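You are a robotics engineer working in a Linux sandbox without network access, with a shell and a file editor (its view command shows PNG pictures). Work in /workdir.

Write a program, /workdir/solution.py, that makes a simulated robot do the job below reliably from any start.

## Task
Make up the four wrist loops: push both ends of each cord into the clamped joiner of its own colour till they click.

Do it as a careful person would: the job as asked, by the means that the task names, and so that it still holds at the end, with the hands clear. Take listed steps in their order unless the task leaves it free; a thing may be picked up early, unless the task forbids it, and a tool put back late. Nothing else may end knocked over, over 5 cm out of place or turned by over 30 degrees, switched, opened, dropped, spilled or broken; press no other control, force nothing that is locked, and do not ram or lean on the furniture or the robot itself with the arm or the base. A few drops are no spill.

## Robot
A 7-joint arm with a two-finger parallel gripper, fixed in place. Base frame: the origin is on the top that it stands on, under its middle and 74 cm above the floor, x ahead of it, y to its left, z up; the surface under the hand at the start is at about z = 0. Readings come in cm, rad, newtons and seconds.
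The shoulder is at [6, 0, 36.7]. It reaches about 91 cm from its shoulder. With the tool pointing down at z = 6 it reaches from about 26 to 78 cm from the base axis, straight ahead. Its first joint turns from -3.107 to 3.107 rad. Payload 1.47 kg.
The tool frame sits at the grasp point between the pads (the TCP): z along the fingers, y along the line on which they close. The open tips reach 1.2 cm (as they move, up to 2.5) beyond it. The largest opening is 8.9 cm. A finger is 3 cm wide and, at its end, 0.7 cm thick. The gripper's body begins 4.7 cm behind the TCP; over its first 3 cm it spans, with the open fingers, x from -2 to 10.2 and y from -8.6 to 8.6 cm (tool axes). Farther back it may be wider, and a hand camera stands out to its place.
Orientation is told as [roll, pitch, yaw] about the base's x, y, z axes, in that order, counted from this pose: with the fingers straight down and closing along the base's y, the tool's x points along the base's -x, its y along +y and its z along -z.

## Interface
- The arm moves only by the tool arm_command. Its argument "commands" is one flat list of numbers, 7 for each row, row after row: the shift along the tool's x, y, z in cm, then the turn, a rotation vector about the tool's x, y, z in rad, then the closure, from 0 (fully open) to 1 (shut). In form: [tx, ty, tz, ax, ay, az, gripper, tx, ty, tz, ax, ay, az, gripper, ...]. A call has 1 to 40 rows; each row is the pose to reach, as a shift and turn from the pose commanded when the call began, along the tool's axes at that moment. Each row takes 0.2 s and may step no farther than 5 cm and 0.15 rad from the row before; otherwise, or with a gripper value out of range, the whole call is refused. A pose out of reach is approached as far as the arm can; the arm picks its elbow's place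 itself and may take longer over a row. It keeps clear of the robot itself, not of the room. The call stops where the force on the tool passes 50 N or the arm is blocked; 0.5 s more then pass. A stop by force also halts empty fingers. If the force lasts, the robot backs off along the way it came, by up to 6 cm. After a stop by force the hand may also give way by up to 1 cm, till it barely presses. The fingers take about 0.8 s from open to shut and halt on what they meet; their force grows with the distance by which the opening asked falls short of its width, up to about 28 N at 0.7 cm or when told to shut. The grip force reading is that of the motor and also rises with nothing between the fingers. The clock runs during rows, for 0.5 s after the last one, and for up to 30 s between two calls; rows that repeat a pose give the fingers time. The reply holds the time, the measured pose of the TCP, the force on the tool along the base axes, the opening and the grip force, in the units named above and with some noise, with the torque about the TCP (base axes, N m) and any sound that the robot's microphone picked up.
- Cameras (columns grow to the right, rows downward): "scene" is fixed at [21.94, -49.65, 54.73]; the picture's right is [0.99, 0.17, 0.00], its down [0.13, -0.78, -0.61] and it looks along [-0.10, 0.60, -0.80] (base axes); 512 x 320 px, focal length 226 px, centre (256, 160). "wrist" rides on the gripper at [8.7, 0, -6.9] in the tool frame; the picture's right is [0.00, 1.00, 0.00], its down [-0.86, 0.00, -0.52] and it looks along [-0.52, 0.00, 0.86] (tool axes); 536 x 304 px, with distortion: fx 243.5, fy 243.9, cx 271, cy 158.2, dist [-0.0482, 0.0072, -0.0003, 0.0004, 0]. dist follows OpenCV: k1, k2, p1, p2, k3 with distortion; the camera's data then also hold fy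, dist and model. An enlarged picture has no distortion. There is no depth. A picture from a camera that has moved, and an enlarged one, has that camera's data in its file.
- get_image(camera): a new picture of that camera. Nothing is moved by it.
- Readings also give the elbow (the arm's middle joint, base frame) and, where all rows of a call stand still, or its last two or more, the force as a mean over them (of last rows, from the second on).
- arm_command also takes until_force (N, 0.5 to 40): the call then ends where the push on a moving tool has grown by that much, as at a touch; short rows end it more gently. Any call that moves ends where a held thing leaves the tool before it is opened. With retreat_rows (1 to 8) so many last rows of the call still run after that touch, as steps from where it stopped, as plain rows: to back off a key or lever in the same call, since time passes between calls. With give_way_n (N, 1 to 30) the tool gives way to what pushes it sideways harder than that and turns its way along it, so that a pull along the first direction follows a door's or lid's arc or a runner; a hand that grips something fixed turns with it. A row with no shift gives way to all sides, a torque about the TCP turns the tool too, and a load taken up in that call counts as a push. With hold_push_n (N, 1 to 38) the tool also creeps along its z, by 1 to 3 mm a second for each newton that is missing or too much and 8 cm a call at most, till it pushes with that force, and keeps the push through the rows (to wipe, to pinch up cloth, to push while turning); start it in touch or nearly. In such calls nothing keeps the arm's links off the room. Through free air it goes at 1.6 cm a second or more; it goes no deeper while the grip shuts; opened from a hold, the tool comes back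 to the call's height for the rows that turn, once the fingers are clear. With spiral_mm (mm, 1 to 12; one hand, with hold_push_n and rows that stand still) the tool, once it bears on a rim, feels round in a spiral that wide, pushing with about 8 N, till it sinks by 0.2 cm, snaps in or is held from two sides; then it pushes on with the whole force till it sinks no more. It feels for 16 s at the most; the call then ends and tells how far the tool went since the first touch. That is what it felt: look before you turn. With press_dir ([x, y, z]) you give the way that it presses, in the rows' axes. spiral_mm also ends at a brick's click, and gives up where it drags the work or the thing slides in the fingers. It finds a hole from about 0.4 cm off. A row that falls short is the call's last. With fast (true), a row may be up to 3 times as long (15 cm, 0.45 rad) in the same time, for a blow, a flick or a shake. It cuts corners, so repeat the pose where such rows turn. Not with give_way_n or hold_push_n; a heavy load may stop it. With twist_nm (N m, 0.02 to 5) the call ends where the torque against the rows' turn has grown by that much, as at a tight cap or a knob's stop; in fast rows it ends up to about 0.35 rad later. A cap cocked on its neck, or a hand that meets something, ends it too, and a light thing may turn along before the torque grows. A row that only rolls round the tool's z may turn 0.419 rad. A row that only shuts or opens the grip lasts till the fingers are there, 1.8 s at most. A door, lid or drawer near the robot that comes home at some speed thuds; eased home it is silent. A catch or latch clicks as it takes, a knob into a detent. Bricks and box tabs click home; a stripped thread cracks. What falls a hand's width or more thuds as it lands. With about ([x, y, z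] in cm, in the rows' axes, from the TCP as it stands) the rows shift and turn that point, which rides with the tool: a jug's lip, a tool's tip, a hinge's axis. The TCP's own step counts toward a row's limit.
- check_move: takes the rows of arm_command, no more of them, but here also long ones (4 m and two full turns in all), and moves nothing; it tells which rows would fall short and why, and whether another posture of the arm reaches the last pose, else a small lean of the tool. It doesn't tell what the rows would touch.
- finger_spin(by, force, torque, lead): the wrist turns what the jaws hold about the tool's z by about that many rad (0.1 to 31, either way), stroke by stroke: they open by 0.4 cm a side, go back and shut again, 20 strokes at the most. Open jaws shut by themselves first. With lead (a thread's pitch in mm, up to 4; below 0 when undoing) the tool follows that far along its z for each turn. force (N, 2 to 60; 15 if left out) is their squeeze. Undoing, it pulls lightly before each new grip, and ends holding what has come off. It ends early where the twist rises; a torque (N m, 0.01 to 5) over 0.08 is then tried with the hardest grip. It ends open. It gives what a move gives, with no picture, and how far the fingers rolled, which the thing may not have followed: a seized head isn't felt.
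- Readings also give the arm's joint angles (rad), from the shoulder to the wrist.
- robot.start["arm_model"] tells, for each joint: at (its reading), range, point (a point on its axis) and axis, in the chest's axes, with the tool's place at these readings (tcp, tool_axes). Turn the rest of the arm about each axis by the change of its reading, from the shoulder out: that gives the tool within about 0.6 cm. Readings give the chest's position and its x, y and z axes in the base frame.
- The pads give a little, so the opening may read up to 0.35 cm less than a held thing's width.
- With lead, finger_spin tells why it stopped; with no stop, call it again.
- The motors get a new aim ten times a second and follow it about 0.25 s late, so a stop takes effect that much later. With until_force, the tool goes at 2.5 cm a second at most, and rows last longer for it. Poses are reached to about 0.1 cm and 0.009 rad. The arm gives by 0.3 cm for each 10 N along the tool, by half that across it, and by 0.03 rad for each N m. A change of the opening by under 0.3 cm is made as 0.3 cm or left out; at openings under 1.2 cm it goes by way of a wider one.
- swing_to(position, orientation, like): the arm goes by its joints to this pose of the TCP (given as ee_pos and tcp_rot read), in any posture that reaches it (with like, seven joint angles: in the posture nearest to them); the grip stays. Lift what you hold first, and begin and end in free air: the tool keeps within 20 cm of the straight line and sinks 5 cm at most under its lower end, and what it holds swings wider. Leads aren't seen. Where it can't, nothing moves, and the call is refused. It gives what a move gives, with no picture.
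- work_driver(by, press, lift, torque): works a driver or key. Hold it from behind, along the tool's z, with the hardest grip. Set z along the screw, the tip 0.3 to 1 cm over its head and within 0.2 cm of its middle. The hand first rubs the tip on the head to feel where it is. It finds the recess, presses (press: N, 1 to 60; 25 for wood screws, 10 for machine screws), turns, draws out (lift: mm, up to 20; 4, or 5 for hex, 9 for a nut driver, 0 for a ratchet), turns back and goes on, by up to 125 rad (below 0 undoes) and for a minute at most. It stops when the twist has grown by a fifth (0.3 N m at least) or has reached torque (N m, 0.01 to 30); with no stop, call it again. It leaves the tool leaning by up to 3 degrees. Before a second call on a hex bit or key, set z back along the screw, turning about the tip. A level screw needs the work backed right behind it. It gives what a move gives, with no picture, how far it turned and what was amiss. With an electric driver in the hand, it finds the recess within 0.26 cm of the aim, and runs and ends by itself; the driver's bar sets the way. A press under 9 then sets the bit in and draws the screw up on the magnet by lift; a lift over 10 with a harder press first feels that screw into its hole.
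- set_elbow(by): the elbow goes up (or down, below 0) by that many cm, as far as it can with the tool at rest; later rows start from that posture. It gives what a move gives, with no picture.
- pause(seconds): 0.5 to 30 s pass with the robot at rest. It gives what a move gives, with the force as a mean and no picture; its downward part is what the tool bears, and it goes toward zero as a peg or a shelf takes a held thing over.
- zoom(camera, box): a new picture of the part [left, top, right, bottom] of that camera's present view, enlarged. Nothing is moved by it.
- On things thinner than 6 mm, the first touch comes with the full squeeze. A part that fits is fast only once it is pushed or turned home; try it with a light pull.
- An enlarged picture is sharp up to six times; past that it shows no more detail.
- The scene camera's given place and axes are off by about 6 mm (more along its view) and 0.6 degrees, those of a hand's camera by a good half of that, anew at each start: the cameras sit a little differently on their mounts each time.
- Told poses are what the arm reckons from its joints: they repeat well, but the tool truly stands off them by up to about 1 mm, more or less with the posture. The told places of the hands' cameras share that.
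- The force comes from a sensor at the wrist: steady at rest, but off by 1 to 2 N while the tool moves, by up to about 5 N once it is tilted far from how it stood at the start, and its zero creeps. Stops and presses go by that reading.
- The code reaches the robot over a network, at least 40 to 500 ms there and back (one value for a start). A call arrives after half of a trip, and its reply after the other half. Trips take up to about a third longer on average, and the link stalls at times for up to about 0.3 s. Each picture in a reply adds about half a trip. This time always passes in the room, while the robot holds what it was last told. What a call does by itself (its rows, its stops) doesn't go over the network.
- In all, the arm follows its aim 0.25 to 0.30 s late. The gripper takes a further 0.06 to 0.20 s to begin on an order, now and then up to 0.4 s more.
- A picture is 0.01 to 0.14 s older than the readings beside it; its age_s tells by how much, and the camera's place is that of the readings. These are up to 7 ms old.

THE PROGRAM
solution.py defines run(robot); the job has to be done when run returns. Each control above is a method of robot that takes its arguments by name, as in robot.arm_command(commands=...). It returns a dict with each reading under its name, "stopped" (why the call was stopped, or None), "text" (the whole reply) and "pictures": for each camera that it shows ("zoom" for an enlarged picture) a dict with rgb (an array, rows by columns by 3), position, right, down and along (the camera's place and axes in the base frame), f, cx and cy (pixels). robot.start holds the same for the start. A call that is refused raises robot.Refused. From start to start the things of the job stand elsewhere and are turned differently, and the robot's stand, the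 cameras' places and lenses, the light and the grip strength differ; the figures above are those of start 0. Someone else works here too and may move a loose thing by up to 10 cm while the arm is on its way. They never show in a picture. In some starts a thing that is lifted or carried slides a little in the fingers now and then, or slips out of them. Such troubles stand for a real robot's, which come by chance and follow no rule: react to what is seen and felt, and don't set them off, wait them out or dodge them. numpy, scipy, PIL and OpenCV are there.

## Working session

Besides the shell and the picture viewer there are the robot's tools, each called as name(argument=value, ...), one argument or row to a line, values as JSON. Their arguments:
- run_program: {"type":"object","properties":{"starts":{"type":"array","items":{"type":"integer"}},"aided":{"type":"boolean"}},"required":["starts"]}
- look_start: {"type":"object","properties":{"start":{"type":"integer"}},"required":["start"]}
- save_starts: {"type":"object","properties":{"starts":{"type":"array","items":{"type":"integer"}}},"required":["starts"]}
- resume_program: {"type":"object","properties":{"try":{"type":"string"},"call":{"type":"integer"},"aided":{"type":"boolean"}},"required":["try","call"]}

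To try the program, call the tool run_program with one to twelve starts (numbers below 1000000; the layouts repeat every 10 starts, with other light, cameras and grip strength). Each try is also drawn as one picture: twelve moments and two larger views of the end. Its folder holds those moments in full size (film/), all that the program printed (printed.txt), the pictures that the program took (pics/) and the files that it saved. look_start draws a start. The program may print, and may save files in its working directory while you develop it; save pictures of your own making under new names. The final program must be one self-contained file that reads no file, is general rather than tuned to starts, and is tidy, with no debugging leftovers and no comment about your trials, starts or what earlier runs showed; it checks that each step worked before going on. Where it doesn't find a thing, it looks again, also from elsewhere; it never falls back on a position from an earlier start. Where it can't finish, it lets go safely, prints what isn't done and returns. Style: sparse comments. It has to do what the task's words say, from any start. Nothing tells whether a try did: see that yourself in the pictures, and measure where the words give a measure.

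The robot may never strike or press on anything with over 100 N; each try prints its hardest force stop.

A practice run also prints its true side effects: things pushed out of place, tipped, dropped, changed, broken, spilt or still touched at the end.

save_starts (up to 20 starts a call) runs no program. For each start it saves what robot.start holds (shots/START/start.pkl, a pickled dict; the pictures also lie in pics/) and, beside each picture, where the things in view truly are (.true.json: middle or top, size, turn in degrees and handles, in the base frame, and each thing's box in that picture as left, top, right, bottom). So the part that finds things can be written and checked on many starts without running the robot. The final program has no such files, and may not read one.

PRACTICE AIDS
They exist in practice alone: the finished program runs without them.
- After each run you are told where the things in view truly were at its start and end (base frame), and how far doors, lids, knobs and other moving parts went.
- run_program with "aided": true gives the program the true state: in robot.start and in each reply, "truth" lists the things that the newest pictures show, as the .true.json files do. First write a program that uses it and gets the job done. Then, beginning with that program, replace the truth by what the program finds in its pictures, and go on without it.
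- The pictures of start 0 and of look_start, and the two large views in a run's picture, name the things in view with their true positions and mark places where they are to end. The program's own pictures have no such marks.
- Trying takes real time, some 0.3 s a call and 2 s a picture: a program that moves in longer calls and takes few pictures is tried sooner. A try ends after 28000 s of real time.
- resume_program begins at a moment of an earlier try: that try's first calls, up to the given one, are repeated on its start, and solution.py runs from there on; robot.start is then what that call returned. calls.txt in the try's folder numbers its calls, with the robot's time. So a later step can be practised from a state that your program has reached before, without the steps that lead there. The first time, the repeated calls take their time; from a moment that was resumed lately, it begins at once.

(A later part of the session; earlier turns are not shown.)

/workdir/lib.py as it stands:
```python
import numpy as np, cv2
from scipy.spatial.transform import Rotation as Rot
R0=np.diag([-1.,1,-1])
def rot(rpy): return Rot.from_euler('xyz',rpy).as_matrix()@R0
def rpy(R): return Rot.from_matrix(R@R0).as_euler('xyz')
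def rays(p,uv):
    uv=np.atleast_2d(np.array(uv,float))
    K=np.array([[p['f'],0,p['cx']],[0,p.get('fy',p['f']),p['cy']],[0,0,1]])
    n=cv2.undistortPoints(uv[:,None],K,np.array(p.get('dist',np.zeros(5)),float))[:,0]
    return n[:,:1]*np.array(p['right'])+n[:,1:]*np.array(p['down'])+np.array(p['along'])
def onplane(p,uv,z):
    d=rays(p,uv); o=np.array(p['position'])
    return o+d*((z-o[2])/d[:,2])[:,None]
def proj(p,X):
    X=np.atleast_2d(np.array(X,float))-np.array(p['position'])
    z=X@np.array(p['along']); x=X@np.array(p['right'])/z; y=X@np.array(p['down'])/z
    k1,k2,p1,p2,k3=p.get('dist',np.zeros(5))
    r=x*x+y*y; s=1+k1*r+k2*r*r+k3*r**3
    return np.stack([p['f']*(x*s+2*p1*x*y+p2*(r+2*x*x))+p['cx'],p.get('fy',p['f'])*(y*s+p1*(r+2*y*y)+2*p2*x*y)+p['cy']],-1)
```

View /workdir/runs/003_start0/film.png

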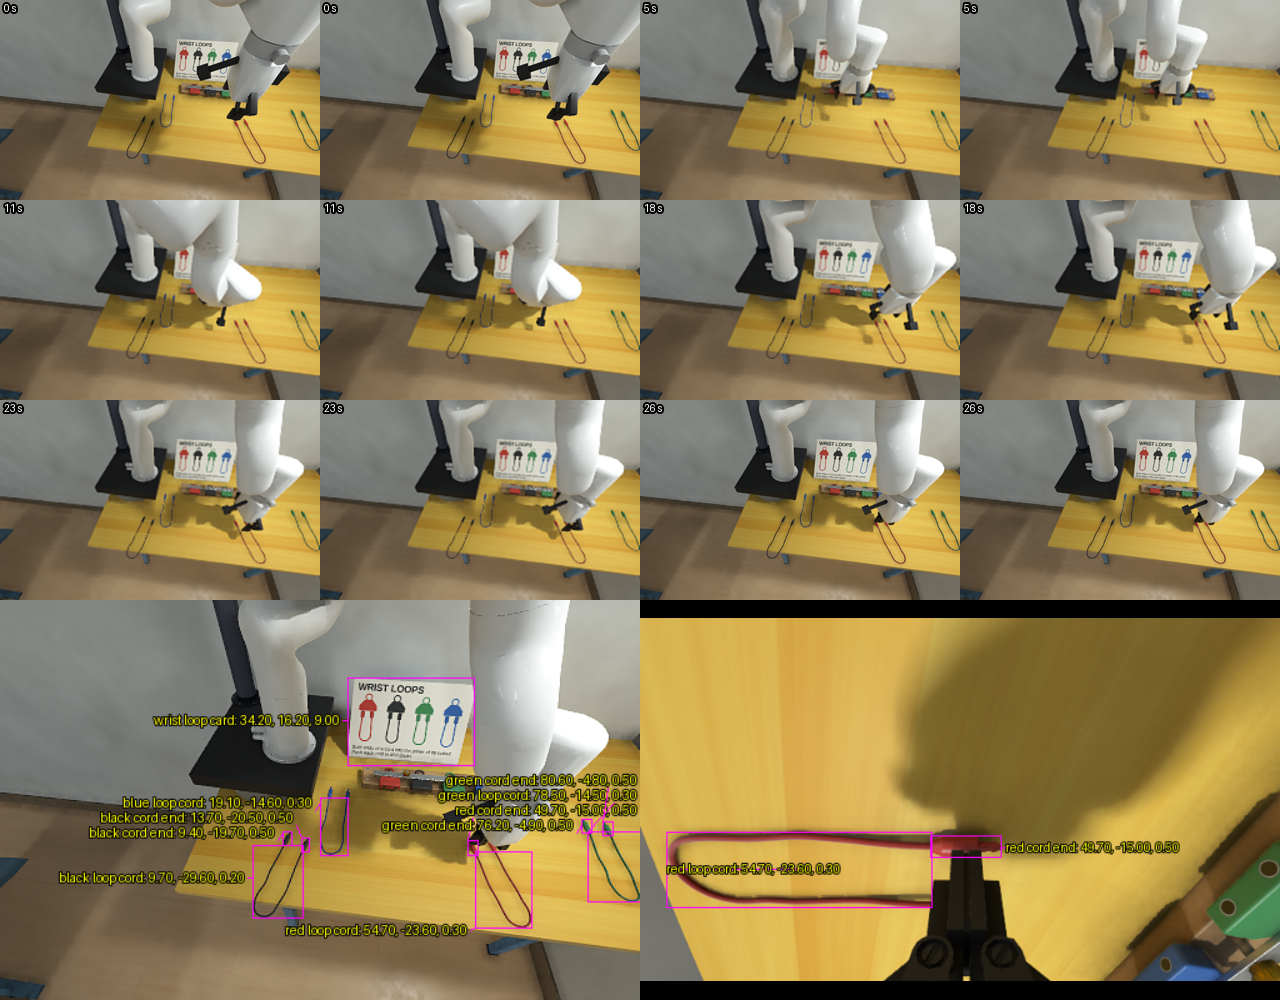

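```bash
cd /workdir; cat > mont.py <<'EOF'
import sys,cv2,numpy as np,glob
def mont(files,out,cols=3,w=536,h=None):
    ims=[]
    for f in files:
        im=cv2.imread(f) if isinstance(f,str) else f
        s=w/im.shape[1]
        if h and im.shape[0]*s>h: s=h/im.shape[0]
        im=cv2.resize(im,None,fx=s,fy=s,interpolation=cv2.INTER_AREA if s<1 else cv2.INTER_CUBIC)
        if isinstance(f,str): cv2.putText(im,f.split('/')[-1][:-4],(2,12),0,0.45,(255,0,255),1)
        ims.append(im)
    H=max(i.shape[0] for i in ims)
    rows=(len(ims)+cols-1)//cols
    M=np.zeros((rows*H,cols*(w+1),3),np.uint8)
    for k,i in enumerate(ims): M[k//cols*H:k//cols*H+i.shape[0],k%cols*(w+1):k%cols*(w+1)+i.shape[1]]=i
    cv2.imwrite(out,M)
if __name__=='__main__':
    mont(sys.argv[3:],'pics/m.png',int(sys.argv[1]),int(sys.argv[2]))
EOF
cd runs/003_start0/pics; file 0*zoom.png; cat 009_zoom.json; cd /workdir; python3 mont.py 3 536 runs/003_start0/pics/0{02,05,08,11,15,19,24,27,31}_wrist.png; cp pics/m.png pics/m1.png; python3 mont.py 2 800 runs/003_start0/pics/0{09,12,16,20,25,28}_zoom.png
```

```text
{"position": [32.57, -15.57, 10.44], "right": [-0.9969, -0.0786, 0.0022], "down": [-0.0663, 0.8549, 0.5146], "along": [-0.0423, 0.5128, -0.8574], "f": 672.7, "cx": 270.9, "cy": 189.9, "age_s": 0.04}bash: file: command not found
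```

View /workdir/pics/m1.png

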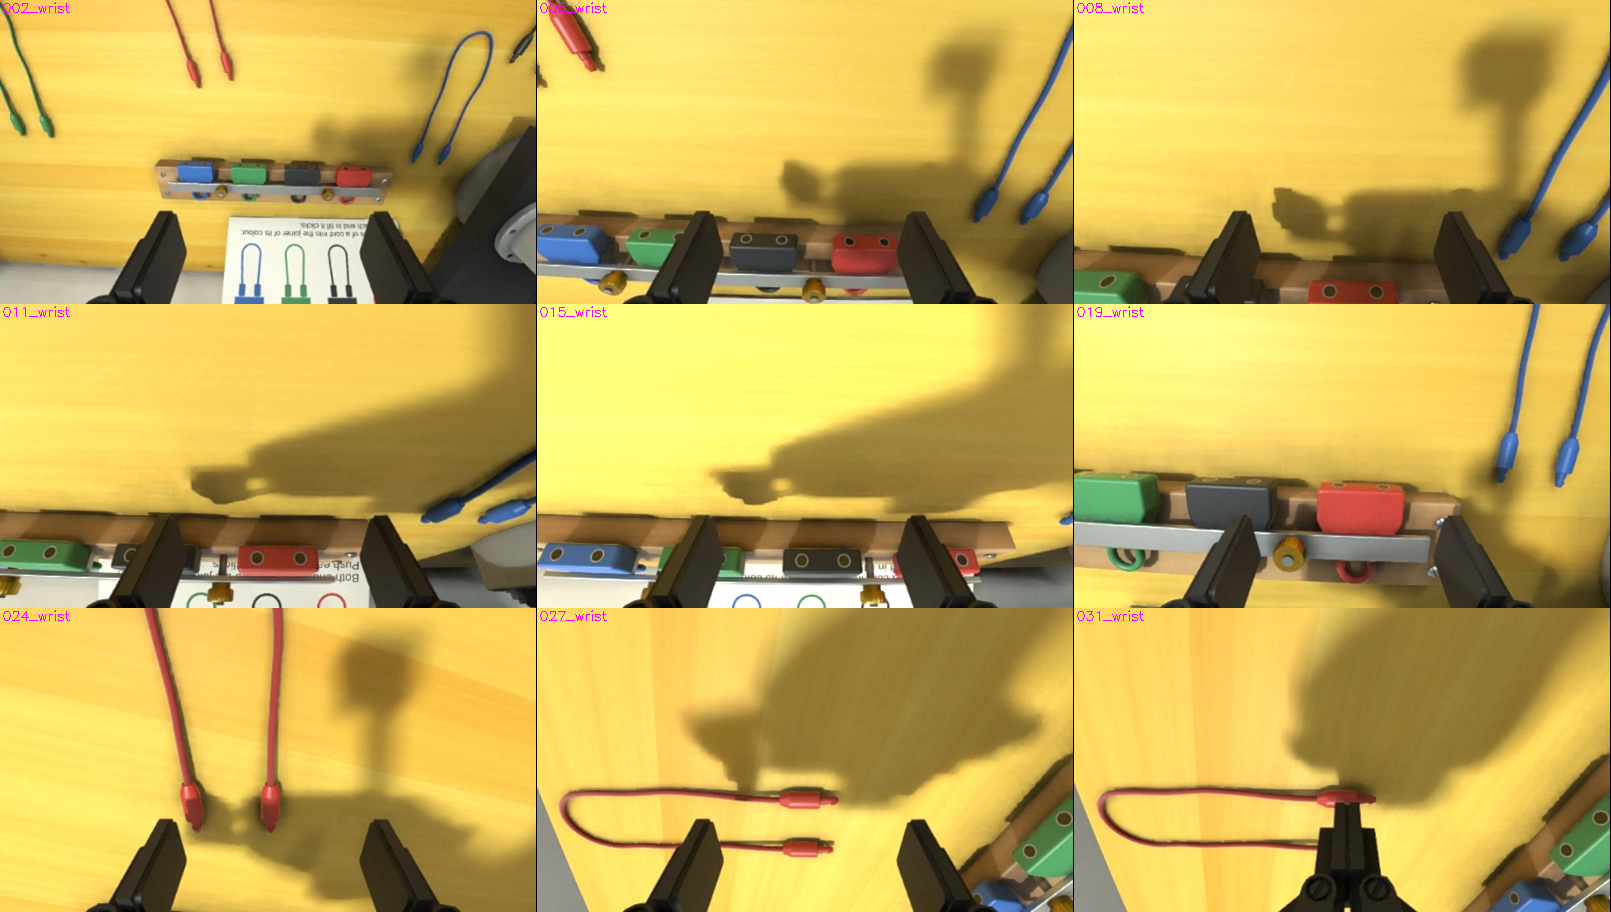

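View /workdir/pics/m.png

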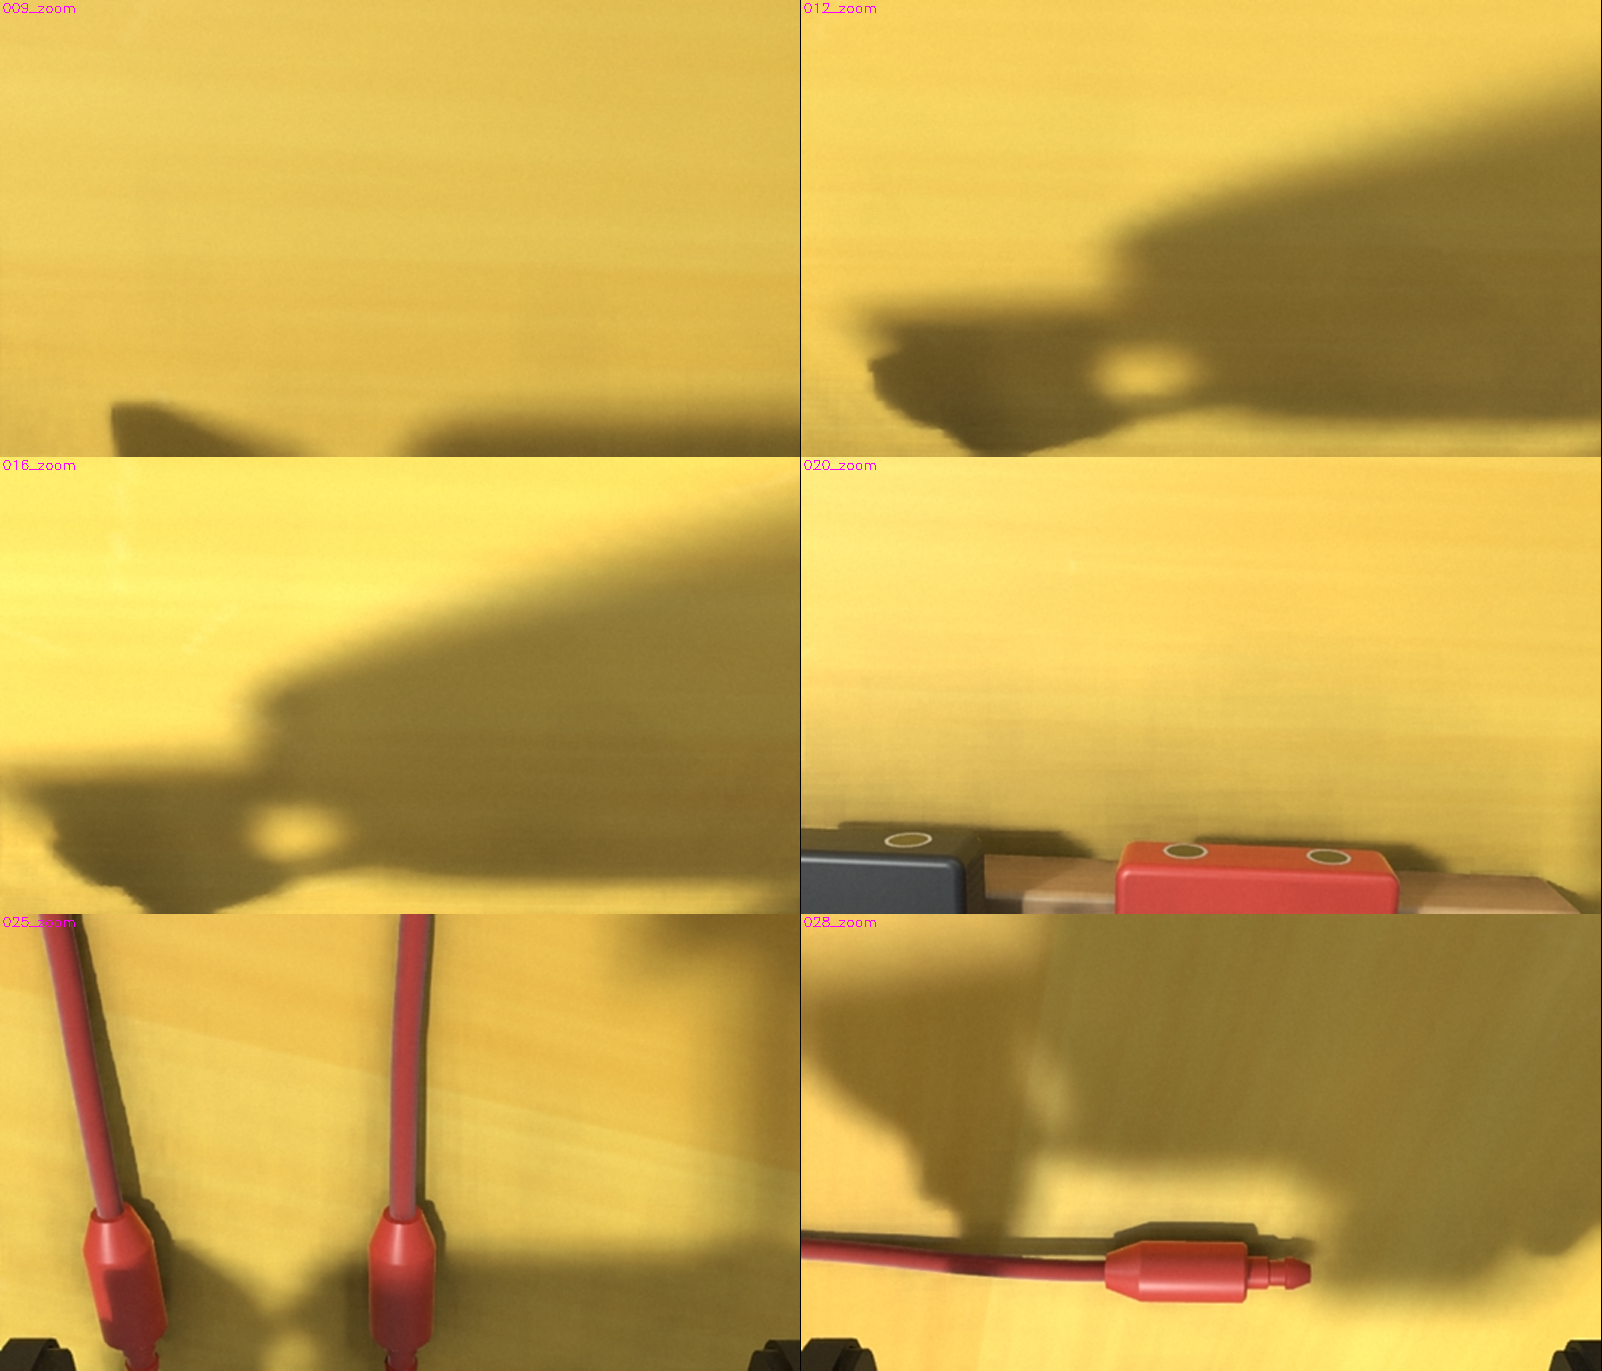

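```bash
cd /workdir; cat > exp_head.py <<'EOF'
import numpy as np, cv2, pickle
from scipy.spatial.transform import Rotation as Rot
np.set_printoptions(precision=2,suppress=True)
R0=np.diag([-1.,1,-1])
def rot(rpy): return Rot.from_euler('xyz',rpy).as_matrix()@R0
def tool(yaw,tilt=0):
    return Rot.from_euler('z',yaw).as_matrix()@Rot.from_euler('y',-tilt).as_matrix()@R0
def proj(p,X):
    X=np.atleast_2d(np.array(X,float))-np.array(p['position'])
    z=X@np.array(p['along']); x=X@np.array(p['right'])/z; y=X@np.array(p['down'])/z
    k1,k2,p1,p2,k3=p.get('dist',np.zeros(5))
    r=x*x+y*y; s=1+k1*r+k2*r*r+k3*r**3
    return np.stack([p['f']*(x*s+2*p1*x*y+p2*(r+2*x*x))+p['cx'],p.get('fy',p['f'])*(y*s+p1*(r+2*y*y)+2*p2*x*y)+p['cy']],-1)
class Arm:
    def __init__(s,robot):
        s.r=robot; s.last=robot.start; s.log=[]
        s.p=np.array(robot.start['ee_pos']); s.R=rot(robot.start['tcp_rot']); s.g=0.
    def show(s,tag,o):
        s.last=o
        extra=[l for l in o['text'].split('\n') if l.split(':')[0] not in('t','ee_pos','tcp_rot','contact_force','moment','gripper_width','grasp_force','joint angles','elbow','chest position','chest axes',"joints allow a turn about the tool's z of")]
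        print(tag,o['ee_pos'],o['tcp_rot'],'F',o['contact_force'],'w',o['gripper_width'],o['grasp_force'],o['stopped'],o['t'],extra)
    def sync(s):
        s.p=np.array(s.last['ee_pos']); s.R=rot(s.last['tcp_rot'])
    def go(s,p=None,R=None,g=None,step=4.,hold=0,**kw):
        p=s.p if p is None else np.array(p,float); R=s.R if R is None else R; g=s.g if g is None else g
        d=s.R.T@(p-s.p); w=Rot.from_matrix(s.R.T@R).as_rotvec()
        n=int(max(1,np.ceil(np.linalg.norm(d)/step),np.ceil(np.linalg.norm(w)/.14)))
        rows=[[*(d*k/n),*(w*k/n),g] for k in range(1,n+1)]
        rows+=[rows[-1]]*hold
        o=s.r.arm_command(commands=[float(x) for r in rows for x in r],**kw)
        s.p,s.R,s.g=p,R,g
        s.show(f'go {p}',o)
        if o['stopped']: s.sync()
        return o
    def pause(s,t=.5):
        o=s.r.pause(seconds=t); s.show('pause',o); return o
    def pic(s,box=None,cam='wrist'):
        o=s.r.get_image(camera=cam) if box is None else s.r.zoom(camera=cam,box=[float(b) for b in box])
        s.log.append((s.last,o)); pickle.dump(s.log,open('log.pkl','wb'))
        return o
EOF
cp exp_head.py solution.py; cat >> solution.py <<'EOF'
def run(robot):
    a=Arm(robot)
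    Y=np.pi/2+0.08
    a.go([44,-12,15],tool(Y))
    a.go([32,-4,5],tool(Y)); a.pause(); a.pause(1); a.pic([205,205,335,280])
    a.go([32,-5,4],tool(Y,0.5)); a.pause(); a.pic([205,205,335,290])
    a.go([32,-1,7],tool(Y,-0.5)); a.pause();a.pic([190,90,350,210])
    a.go([33,-3,7],tool(Y+0.7)); a.pause(); a.pic()
    a.go([31,-3,7],tool(Y-0.7)); a.pause(); a.pic()
    a.go([44,1,12],tool(Y,-0.5)); a.pause(); a.pic()
    a.go([44,-12,8],tool(Y),g=0.88); a.go(hold=4); a.pic([200,140,340,260])
    a.go([44,-12,3.5])
    a.go([44,-12,1],step=.2,until_force=4); a.pause(); a.pause()
    a.go(a.p+[0,0,.1]); a.pause()
    a.go(a.p+[0,0,.1]); a.pause()
    a.go(a.p+[0,0,.1]); a.pause()
    a.go([44,-12,5],g=0.6);
    a.go([44,-12,1],step=.2,until_force=4); a.pause(); a.pause()
    a.go([44,-12,8])
    y=np.radians(107); d=np.array([np.cos(y),np.sin(y),0])
    P=np.array([49.7,-15,0])-d*1.1
    a.go(P+[0,0,6],tool(y),g=0.65); a.pic()
    a.go(P+[0,0,2.7]); a.pic([200,140,340,260])
    a.go(g=1); a.pause(); a.pic([200,140,340,260])
    a.go(P+[0,0,6]); a.pic([200,140,340,260]); a.pic(cam='scene')
    a.go([31,-5,5],tool(Y)); a.pic(); a.pic([200,140,340,260]); a.pic(cam='scene')
EOF
```

```text
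(no output)
```

run_program(
  starts=[0],
)

```text
start 0: the program ran to its end; ended at 62 s after 52 calls; force stops 0; side effects: red loop cord left is still touched; picture: runs/004_start0/film.png
truly, at the start (base frame, cm): red loop cord middle [54.7, -23.6, 0.3]; red cord end middle [49.7, -15.0, 0.5], turned 17.0 degrees; red cord end middle [54.0, -13.7, 0.5], turned 17.0 degrees; black loop cord middle [9.7, -29.6, 0.2]; black cord end middle [9.4, -19.7, 0.5], turned -11.0 degrees; black cord end middle [13.7, -20.5, 0.5], turned -11.0 degrees; green loop cord middle [78.5, -14.5, 0.3]; green cord end middle [76.2, -4.9, 0.5], turned 1.0 degrees; green cord end middle [80.6, -4.8, 0.5], turned 1.0 degrees; blue loop cord middle [19.1, -14.6, 0.3]
truly, at the end (base frame, cm): red loop cord middle [37.5, -15.2, 0.9]; red cord end middle [31.3, -4.7, 2.9], turned 3.0 degrees; red cord end middle [49.6, -10.0, 0.5], turned -56.0 degrees; black loop cord middle [9.7, -29.6, 0.2]; black cord end middle [9.4, -19.7, 0.5], turned -11.0 degrees; black cord end middle [13.7, -20.5, 0.5], turned -11.0 degrees; green loop cord middle [78.5, -14.5, 0.3]; green cord end middle [76.2, -4.9, 0.5], turned 1.0 degrees; green cord end middle [80.6, -4.8, 0.5], turned 1.0 degrees; blue loop cord middle [19.1, -14.6, 0.3]; blue cord end middle [16.9, -5.0, 0.5], turned 0.0 degrees; blue cord end middle [21.3, -4.9, 0.5], turned 0.0 degrees; wrist loop card middle [34.2, 16.2, 9.0], turned 3.0 degrees
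.54] [0.0, -0.002, 1.653] F [0.0, 0.1, 0.3] w 1.09 0.5 None 35.2 ['mean force: [-0.05, 0.09, 0.3]']
pause [44.0, -12.01, 2.54] [0.0, -0.002, 1.653] F [0.0, 0.0, 0.4] w 1.09 0.1 None 36.5 ['mean force: [-0.09, 0.09, 0.3]']
go [ 44.01 -12.01   2.64] [44.0, -12.03, 2.65] [0.0, -0.002, 1.653] F [-0.2, 0.2, -0.1] w 1.04 0.1 None 37.4 []
pause [44.01, -12.03, 2.66] [0.0, -0.002, 1.653] F [-0.2, 0.1, 0.0] w 1.04 0.1 None 38.6 ['mean force: [-0.21, 0.09, -0.01]']
go [ 44.01 -12.01   2.74] [44.01, -12.02, 2.72] [0.0, -0.002, 1.653] F [-0.1, 0.2, -0.2] w 1.04 0.1 None 39.6 []
pause [44.01, -12.02, 2.71] [0.0, -0.002, 1.653] F [-0.1, 0.2, -0.1] w 1.04 0.0 None 40.8 ['mean force: [-0.11, 0.18, -0.13]']
go [ 44.01 -12.01   2.84] [44.0, -12.02, 2.82] [0.0, -0.002, 1.653] F [-0.1, 0.2, -0.1] w 1.04 0.1 None 41.7 []
pause [44.0, -12.02, 2.82] [0.0, -0.002, 1.653] F [-0.2, 0.2, -0.1] w 1.04 0.0 None 43.0 ['mean force: [-0.13, 0.15, -0.06]']
go [ 44. -12.   5.] [43.95, -11.95, 5.03] [0.0, -0.002, 1.653] F [-0.2, 0.1, 0.0] w 3.55 0.0 None 44.4 []
go [ 44. -12.   1.] [44.03, -11.96, 2.5] [0.0, -0.002, 1.653] F [-0.3, 0.3, 0.9] w 3.55 0.0 stopped in row 15: the force on the tool changed by as much as was asked; the commanded pose now lies on the row's line, as far along as the tool got 48.1 ["stopped in row 15: the force on the tool changed by as much as was asked; the commanded pose now lies on the row's line, as far along as the tool got"]
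pause [44.03, -11.96, 2.5] [0.0, -0.002, 1.653] F [0.0, 0.4, 0.5] w 3.55 0.1 None 49.3 ['mean force: [-0.07, 0.28, 0.52]']
pause [44.03, -11.96, 2.5] [0.0, -0.002, 1.653] F [0.1, 0.3, 0.5] w 3.55 0.3 None 50.5 ['mean force: [-0.01, 0.31, 0.51]']
go [ 44. -12.   8.] [43.84, -11.98, 7.98] [0.0, -0.002, 1.653] F [-0.1, 0.0, 0.2] w 3.55 0.1 None 51.7 []
go [ 50.02 -16.05   6.  ] [49.94, -16.12, 5.94] [0.002, -0.002, 1.861] F [0.2, 0.1, -0.1] w 3.04 0.2 None 53.0 []
go [ 50.02 -16.05   2.7 ] [49.99, -16.1, 2.7] [0.0, 0.0, 1.867] F [-0.1, 0.3, -0.1] w 3.04 0.1 None 54.4 []
go [ 50.02 -16.05   2.7 ] [49.96, -16.1, 2.69] [0.0, 0.0, 1.867] F [-0.1, 0.3, 0.0] w 0.99 28.1 None 56.1 ['mean force: [-0.16, 0.26, -0.01]']
pause [49.96, -16.1, 2.7] [0.0, 0.0, 1.867] F [-0.3, 0.2, 0.0] w 0.99 28.1 None 57.3 ['mean force: [-0.18, 0.28, -0.01]']
go [ 50.02 -16.05   6.  ] [49.88, -16.09, 5.95] [0.0, 0.0, 1.867] F [-0.2, 0.4, -0.4] w 0.99 28.1 None 58.6 []
go [31. -5.  5.] [31.41, -5.7, 5.15] [-0.017, 0.019, 1.632] F [5.1, -18.1, 1.5] w 0.99 28.0 None 61.3 []
```

```bash
cd /workdir; cut -c1-220 runs/004_start0/printed.txt | head -24; ls runs/004_start0/pics/*.png;  python3 mont.py 3 536 $(ls runs/004_start0/pics/*.png | tail -n +3)
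```

```text
go [ 44. -12.  15.] [44.06, -11.97, 14.99] [0.004, -0.002, 1.648] F [0.0, 0.4, 0.2] w 8.88 0.0 None 3.0 []
go [32. -4.  5.] [31.99, -3.97, 5.01] [0.004, 0.0, 1.648] F [-0.5, 0.2, 0.2] w 8.88 0.1 None 4.8 []
pause [32.02, -3.98, 5.02] [0.004, -0.002, 1.649] F [-0.1, 0.3, 0.1] w 8.88 0.1 None 6.0 ['mean force: [-0.06, 0.17, 0.09]']
pause [32.01, -3.98, 5.02] [0.004, -0.002, 1.649] F [0.0, 0.2, 0.1] w 8.88 0.1 None 7.7 ['mean force: [-0.05, 0.16, 0.07]']
go [32. -5.  4.] [32.04, -5.05, 4.03] [-0.002, -0.501, 1.655] F [-0.1, -1.0, 0.4] w 8.88 0.1 None 9.7 []
pause [32.02, -5.05, 4.03] [0.002, -0.499, 1.653] F [-0.1, -1.0, 0.2] w 8.88 0.3 None 10.9 ['mean force: [-0.14, -0.97, 0.4]']
go [32. -1.  7.] [32.01, -1.01, 7.0] [-0.002, 0.499, 1.653] F [0.0, 0.4, 0.1] w 8.88 0.0 None 13.8 []
pause [32.0, -1.01, 6.98] [0.0, 0.499, 1.655] F [0.3, 0.2, 0.3] w 8.88 0.1 None 15.0 ['mean force: [0.23, 0.18, 0.26]']
go [33. -3.  7.] [33.02, -2.98, 7.06] [0.0, 0.0, 2.351] F [0.0, 0.2, 0.3] w 8.88 0.1 None 17.4 []
pause [32.97, -2.97, 7.0] [0.002, 0.0, 2.349] F [-0.2, 0.1, 0.1] w 8.88 0.1 None 18.7 ['mean force: [-0.15, 0.16, 0.16]']
go [31. -3.  7.] [31.02, -3.03, 7.04] [-0.002, 0.0, 0.946] F [-0.2, 0.1, 0.0] w 8.88 0.1 None 21.8 []
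pause [31.03, -3.03, 7.04] [-0.002, 0.0, 0.948] F [-0.1, 0.2, -0.1] w 8.88 0.1 None 23.0 ['mean force: [-0.14, 0.2, 0.07]']
go [44.  1. 12.] [44.0, 1.05, 12.03] [-0.002, 0.499, 1.649] F [0.4, 0.4, 0.2] w 8.88 0.0 None 25.5 []
pause [43.99, 1.03, 12.03] [-0.003, 0.497, 1.646] F [0.1, 0.3, 0.2] w 8.88 0.1 None 26.7 ['mean force: [-0.01, 0.43, 0.15]']
go [ 44. -12.   8.] [44.03, -12.03, 8.02] [0.0, -0.003, 1.653] F [0.2, 0.1, 0.2] w 1.04 0.0 None 28.6 []
go [ 44. -12.   8.] [44.0, -12.02, 8.02] [0.0, -0.002, 1.653] F [-0.1, 0.0, 0.0] w 1.04 0.1 None 30.3 ['mean force: [-0.09, 0.12, 0.06]']
go [ 44.  -12.    3.5] [44.04, -11.97, 3.49] [0.0, -0.002, 1.653] F [0.0, 0.2, -0.1] w 1.04 0.0 None 31.8 []
go [ 44. -12.   1.] [44.01, -12.01, 2.54] [0.0, -0.002, 1.653] F [-0.1, 0.0, 0.1] w 1.04 0.2 stopped in row 7: the force on the tool changed by as much as was asked; the commanded pose now lies on the row's line, as far 
pause [44.0, -12.01, 2.54] [0.0, -0.002, 1.653] F [0.0, 0.1, 0.3] w 1.09 0.5 None 35.2 ['mean force: [-0.05, 0.09, 0.3]']
pause [44.0, -12.01, 2.54] [0.0, -0.002, 1.653] F [0.0, 0.0, 0.4] w 1.09 0.1 None 36.5 ['mean force: [-0.09, 0.09, 0.3]']
go [ 44.01 -12.01   2.64] [44.0, -12.03, 2.65] [0.0, -0.002, 1.653] F [-0.2, 0.2, -0.1] w 1.04 0.1 None 37.4 []
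pause [44.01, -12.03, 2.66] [0.0, -0.002, 1.653] F [-0.2, 0.1, 0.0] w 1.04 0.1 None 38.6 ['mean force: [-0.21, 0.09, -0.01]']
go [ 44.01 -12.01   2.74] [44.01, -12.02, 2.72] [0.0, -0.002, 1.653] F [-0.1, 0.2, -0.2] w 1.04 0.1 None 39.6 []
pause [44.01, -12.02, 2.71] [0.0, -0.002, 1.653] F [-0.1, 0.2, -0.1] w 1.04 0.0 None 40.8 ['mean force: [-0.11, 0.18, -0.13]']
runs/004_start0/pics/000_scene.png
runs/004_start0/pics/000_wrist.png
runs/004_start0/pics/006_zoom.png
runs/004_start0/pics/009_zoom.png
runs/004_start0/pics/013_zoom.png
runs/004_start0/pics/017_wrist.png
runs/004_start0/pics/021_wrist.png
runs/004_start0/pics/024_wrist.png
runs/004_start0/pics/028_zoom.png
runs/004_start0/pics/048_wrist.png
runs/004_start0/pics/051_zoom.png
runs/004_start0/pics/054_zoom.png
runs/004_start0/pics/057_zoom.png
runs/004_start0/pics/058_scene.png
runs/004_start0/pics/060_wrist.png
runs/004_start0/pics/061_zoom.png
runs/004_start0/pics/062_scene.png
```

View /workdir/pics/m.png

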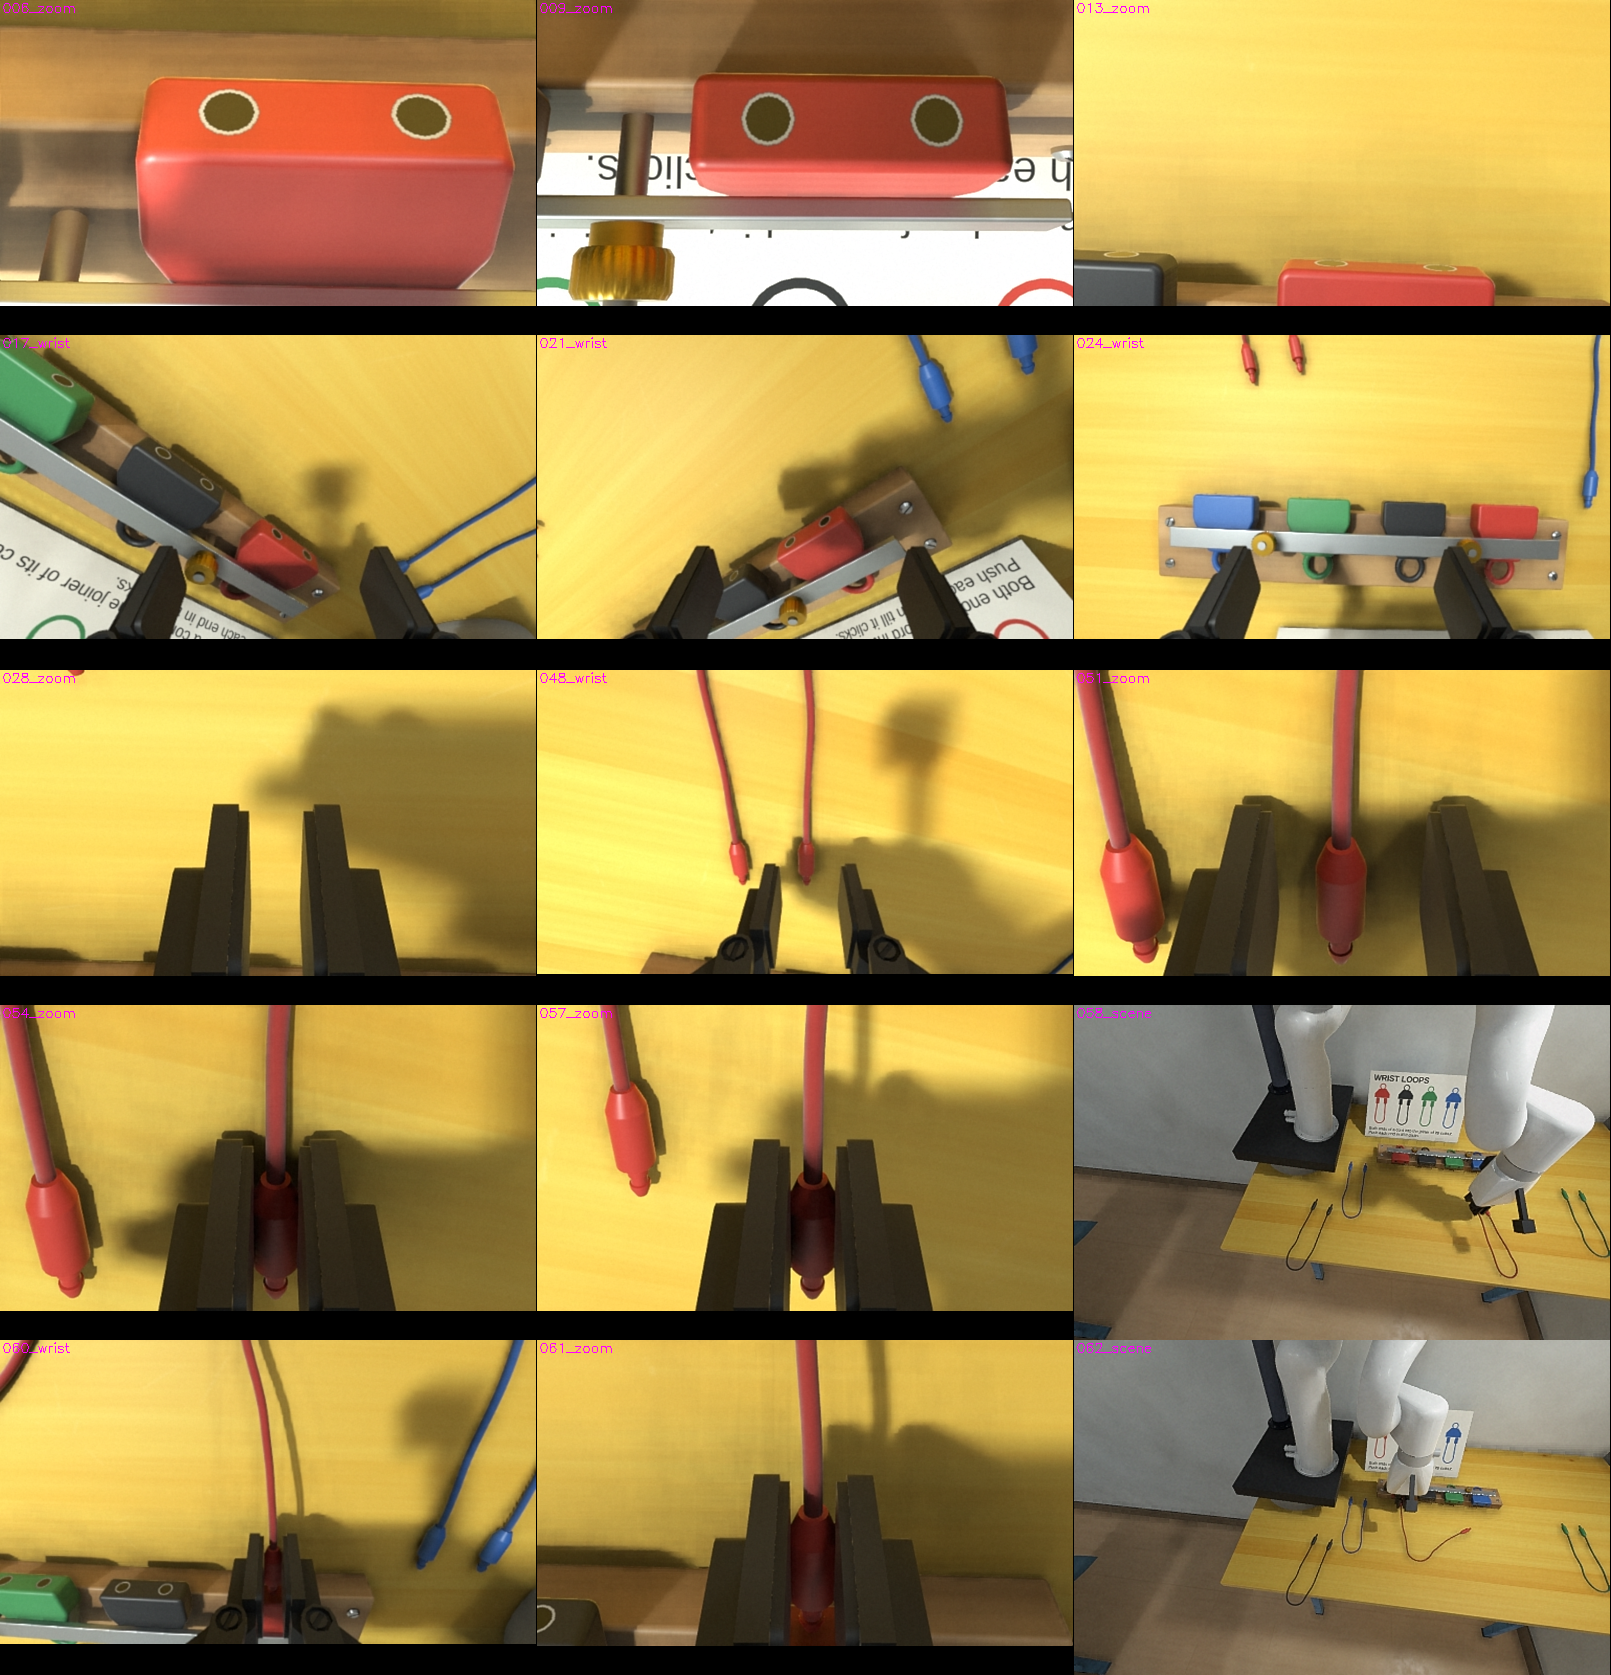

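```bash
cd /workdir; cat >> lib.py <<'EOF'
import json
def load(f):
    p=json.load(open(f+'.json')); p={k:(np.array(v) if isinstance(v,list) else v) for k,v in p.items()}
    p['rgb']=cv2.imread(f+'.png')[:,:,::-1].copy(); return p
def tri(obs):
    A=np.zeros((3,3)); b=np.zeros(3)
    for p,uv in obs:
        d=rays(p,uv)[0]; d/=np.linalg.norm(d); M=np.eye(3)-np.outer(d,d); A+=M; b+=M@p['position']
    X=np.linalg.solve(A,b)
    return X,[np.round(proj(p,X)[0]-uv,1) for p,uv in obs]
np.set_printoptions(precision=3,suppress=True,linewidth=170)
EOF
python3 -c "
from lib import *
D='runs/004_start0/pics/'
a,b,c=load(D+'006_zoom'),load(D+'009_zoom'),load(D+'013_zoom')
print(a['rgb'].shape,b['rgb'].shape,c['rgb'].shape,a['f'])
s=a['rgb'].shape[1]/536
for ua,ub,uc in [((229,112),(768-537,118),(1331-1074,264)),((421,116),(937-537,120),(1440-1074,268))]:
    print(tri([(a,np.array(ua)*s),(b,np.array(ub)*b['rgb'].shape[1]/536),(c,np.array(uc)*c['rgb'].shape[1]/536)]))
p=load(D+'024_wrist')
cv2.imwrite('pics/m.png',cv2.resize(p['rgb'][140:270,70:510,::-1],None,fx=3.5,fy=3.5,interpolation=cv2.INTER_CUBIC))
"
```

```text
(306, 536, 3) (306, 536, 3) (306, 536, 3) 971.3
(array([32.37 , -2.584,  3.09 ]), [array([0.1, 5.7]), array([ 0.4, -3.3]), array([-0.3, -1.7])])
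(array([29.842, -2.708,  3.104]), [array([1. , 5.7]), array([-2.1, -3.5]), array([ 0.9, -1.7])])
```

View /workdir/pics/m.png

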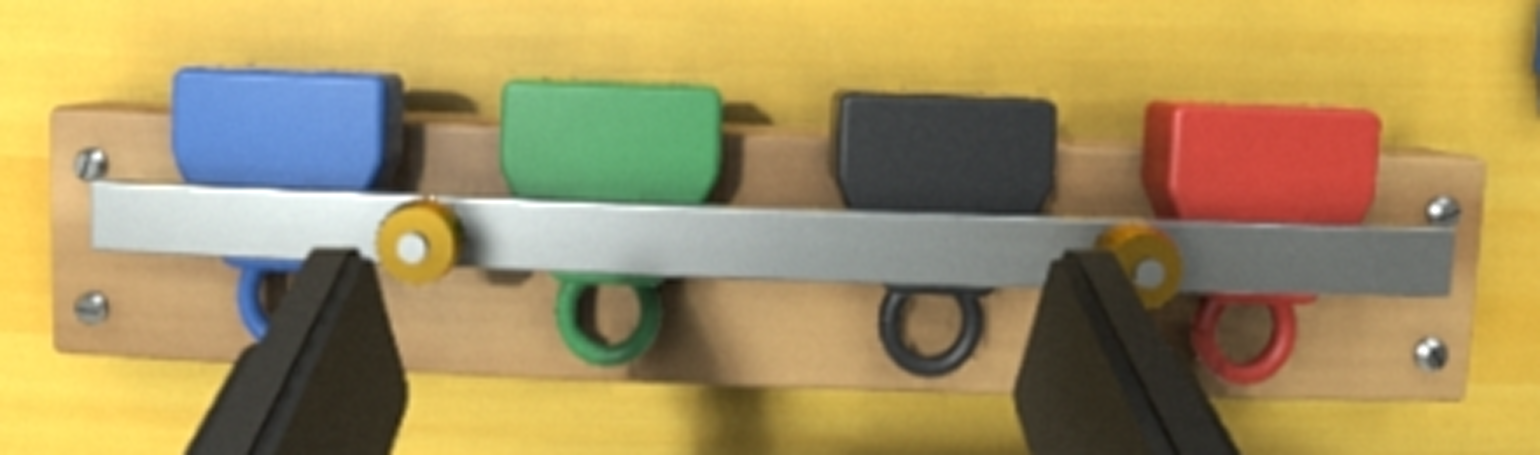

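```bash
cd /workdir; python3 -c "
from lib import *
p=load('runs/004_start0/pics/024_wrist')
uv=np.array([[175,68],[388,75],[503,82],[720,89],[838,93],[1056,100],[1162,102],[1380,111],[92,182],[1452,228],[92,246],[1450,294]])/3.5+[70,140]-.36
print(onplane(p,uv[:8],3.8)); print(onplane(p,uv[8:],4.2))
print(onplane(p,np.array([[52,110],[1484,160],[54,350],[1466,400]])/3.5+[70,140]-.36,2.2))
"
cp exp_head.py solution.py; cat >> solution.py <<'EOF'
def run(robot):
    a=Arm(robot)
    Y=np.radians(94.5); n=np.array([np.cos(Y),np.sin(Y),0])
    y=np.radians(107); d=np.array([np.cos(y),np.sin(y),0])
    P=np.array([49.7,-15,0])-d*1.1
    a.go(P+[0,0,6],tool(y),g=0.65)
    a.go(P+[0,0,2.7])
    a.go(g=1); a.pic([225,190,315,280])
    a.go(P+[0,0,5.2])
    H=np.array([29.84,-2.7,5.2])
    a.go(H-n*6,tool(Y)); a.pic([225,190,315,280])
    a.go(H-n*3.6); a.pic([225,190,315,280])
    a.go(H-n*3.1); a.pic([225,190,315,280])
    for k in range(14):
        o=a.go(a.p+n*.15)
        if k in(2,5,8,13): a.pic([225,190,315,280])
        if np.linalg.norm(o['contact_force'])>40: break
EOF
```

```text
[[55.85  -1.467  3.8  ]
 [51.068 -1.685  3.8  ]
 [48.539 -1.729  3.8  ]
 [43.828 -1.941  3.8  ]
 [41.27  -2.051  3.8  ]
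 [36.493 -2.261  3.8  ]
 [34.128 -2.394  3.8  ]
 [29.11  -2.565  3.8  ]]
[[57.37   1.132  4.2  ]
 [27.448 -0.124  4.2  ]
 [57.324  2.551  4.2  ]
 [27.296  1.353  4.2  ]]
[[59.91  -0.053  2.2  ]
 [24.967 -1.504  2.2  ]
 [59.69   5.894  2.2  ]
 [24.613  4.517  2.2  ]]
```

run_program(
  starts=[0],
)

```text
start 0: the program ran to its end; ended at 26 s after 29 calls; force stops 0; side effects: red loop cord left is still touched; picture: runs/005_start0/film.png
truly, at the start (base frame, cm): red loop cord middle [54.7, -23.6, 0.3]; red cord end middle [49.7, -15.0, 0.5], turned 17.0 degrees; red cord end middle [54.0, -13.7, 0.5], turned 17.0 degrees; black loop cord middle [9.7, -29.6, 0.2]; black cord end middle [9.4, -19.7, 0.5], turned -11.0 degrees; black cord end middle [13.7, -20.5, 0.5], turned -11.0 degrees; green loop cord middle [78.5, -14.5, 0.3]; green cord end middle [76.2, -4.9, 0.5], turned 1.0 degrees; green cord end middle [80.6, -4.8, 0.5], turned 1.0 degrees; blue loop cord middle [19.1, -14.6, 0.3]
truly, at the end (base frame, cm): red loop cord middle [33.3, -15.2, 1.1]; red cord end middle [30.0, -4.0, 3.1], turned 4.0 degrees; red cord end middle [43.4, -9.7, 0.5], turned -44.0 degrees; black loop cord middle [9.7, -29.6, 0.2]; black cord end middle [9.4, -19.7, 0.5], turned -11.0 degrees; black cord end middle [13.7, -20.5, 0.5], turned -11.0 degrees; green loop cord middle [78.5, -14.5, 0.3]; green cord end middle [76.2, -4.9, 0.5], turned 1.0 degrees; green cord end middle [80.6, -4.8, 0.5], turned 1.0 degrees; blue loop cord middle [19.1, -14.6, 0.3]; blue cord end middle [16.9, -5.0, 0.5], turned 0.0 degrees; blue cord end middle [21.3, -4.9, 0.5], turned 0.0 degrees; wrist loop card middle [34.2, 16.2, 9.0], turned 3.0 degrees
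go [ 50.02 -16.05   6.  ] [50.02, -16.05, 6.01] [0.004, 0.002, 1.869] F [0.4, 0.1, 0.0] w 3.17 0.0 None 3.5 []
go [ 50.02 -16.05   2.7 ] [50.07, -16.08, 2.71] [0.004, 0.002, 1.866] F [-0.3, 0.0, 0.2] w 3.17 0.0 None 4.4 []
go [ 50.02 -16.05   2.7 ] [49.97, -16.09, 2.68] [0.004, 0.0, 1.866] F [-0.1, 0.2, 0.2] w 0.99 28.1 None 5.7 ['mean force: [-0.23, 0.29, 0.15]']
go [ 50.02 -16.05   5.2 ] [49.92, -15.98, 5.15] [0.004, 0.0, 1.866] F [-0.2, 0.2, -0.2] w 0.99 27.7 None 7.0 []
go [30.31 -8.68  5.2 ] [30.29, -8.61, 5.25] [-0.002, -0.002, 1.649] F [0.0, 0.4, -0.3] w 0.99 28.6 None 8.9 []
go [30.12 -6.29  5.2 ] [30.1, -6.3, 5.21] [-0.002, 0.0, 1.649] F [-0.1, 0.2, -0.1] w 0.99 28.3 None 10.2 []
go [30.08 -5.79  5.2 ] [30.04, -5.85, 5.18] [-0.002, -0.002, 1.651] F [-0.2, 0.3, -0.1] w 0.99 28.2 None 11.5 []
go [30.07 -5.64  5.2 ] [30.07, -5.74, 5.18] [-0.002, 0.002, 1.648] F [0.2, -2.5, -0.9] w 0.99 28.0 None 12.8 []
go [30.06 -5.49  5.2 ] [30.12, -5.68, 5.19] [-0.002, 0.005, 1.646] F [0.7, -5.5, -2.8] w 0.99 27.5 None 13.7 []
go [30.05 -5.34  5.2 ] [30.14, -5.65, 5.19] [-0.002, 0.007, 1.644] F [0.0, -9.1, -4.2] w 0.99 27.3 None 14.7 []
go [30.04 -5.19  5.2 ] [30.14, -5.65, 5.2] [0.0, 0.009, 1.642] F [-0.2, -11.3, -5.0] w 0.99 27.9 None 15.9 []
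go [30.02 -5.04  5.2 ] [30.14, -5.64, 5.21] [0.0, 0.012, 1.641] F [-0.6, -14.3, -5.9] w 0.99 27.8 None 16.9 []
go [30.01 -4.89  5.2 ] [30.13, -5.63, 5.22] [0.0, 0.016, 1.637] F [-0.7, -18.8, -7.5] w 0.99 27.7 None 17.8 []
go [30.   -4.74  5.2 ] [30.14, -5.22, 5.26] [-0.002, 0.01, 1.642] F [0.8, -11.1, -5.3] w 0.99 28.0 None 19.1 []
go [29.99 -4.59  5.2 ] [30.15, -5.18, 5.26] [-0.004, 0.01, 1.641] F [0.2, -14.7, -2.6] w 0.99 27.9 None 20.1 []
go [29.98 -4.44  5.2 ] [30.16, -5.11, 5.27] [-0.002, 0.014, 1.639] F [0.0, -17.8, -3.7] w 0.99 28.1 None 21.0 []
go [29.97 -4.3   5.2 ] [30.12, -5.03, 5.31] [0.0, 0.016, 1.635] F [-1.2, -20.2, -3.2] w 0.99 27.8 None 22.3 []
go [29.95 -4.15  5.2 ] [30.12, -5.02, 5.31] [0.0, 0.016, 1.635] F [-1.6, -22.1, -3.8] w 0.99 27.7 None 23.2 []
go [29.94 -4.    5.2 ] [30.12, -4.83, 5.31] [0.0, 0.016, 1.635] F [-1.5, -23.3, -3.3] w 0.99 28.2 None 24.2 []
go [29.93 -3.85  5.2 ] [30.1, -4.8, 5.3] [0.0, 0.016, 1.634] F [-1.7, -23.6, -2.8] w 0.99 27.7 None 25.1 []
go [29.92 -3.7   5.2 ] [30.11, -4.62, 5.33] [0.0, 0.016, 1.634] F [-1.3, -23.5, -2.7] w 0.99 27.8 None 26.0 []
```

```bash
cd /workdir; python3 mont.py 3 400 $(ls runs/005_start0/pics/*.png | tail -n +3); cat runs/005_start0/calls.txt | head -12
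```

```text
1 3.5 s arm_command
2 4.4 s arm_command
3 5.7 s arm_command
4 6.0 s zoom
5 7.0 s arm_command
6 8.9 s arm_command
7 9.2 s zoom
8 10.2 s arm_command
9 10.4 s zoom
10 11.5 s arm_command
11 11.7 s zoom
12 12.8 s arm_command
```

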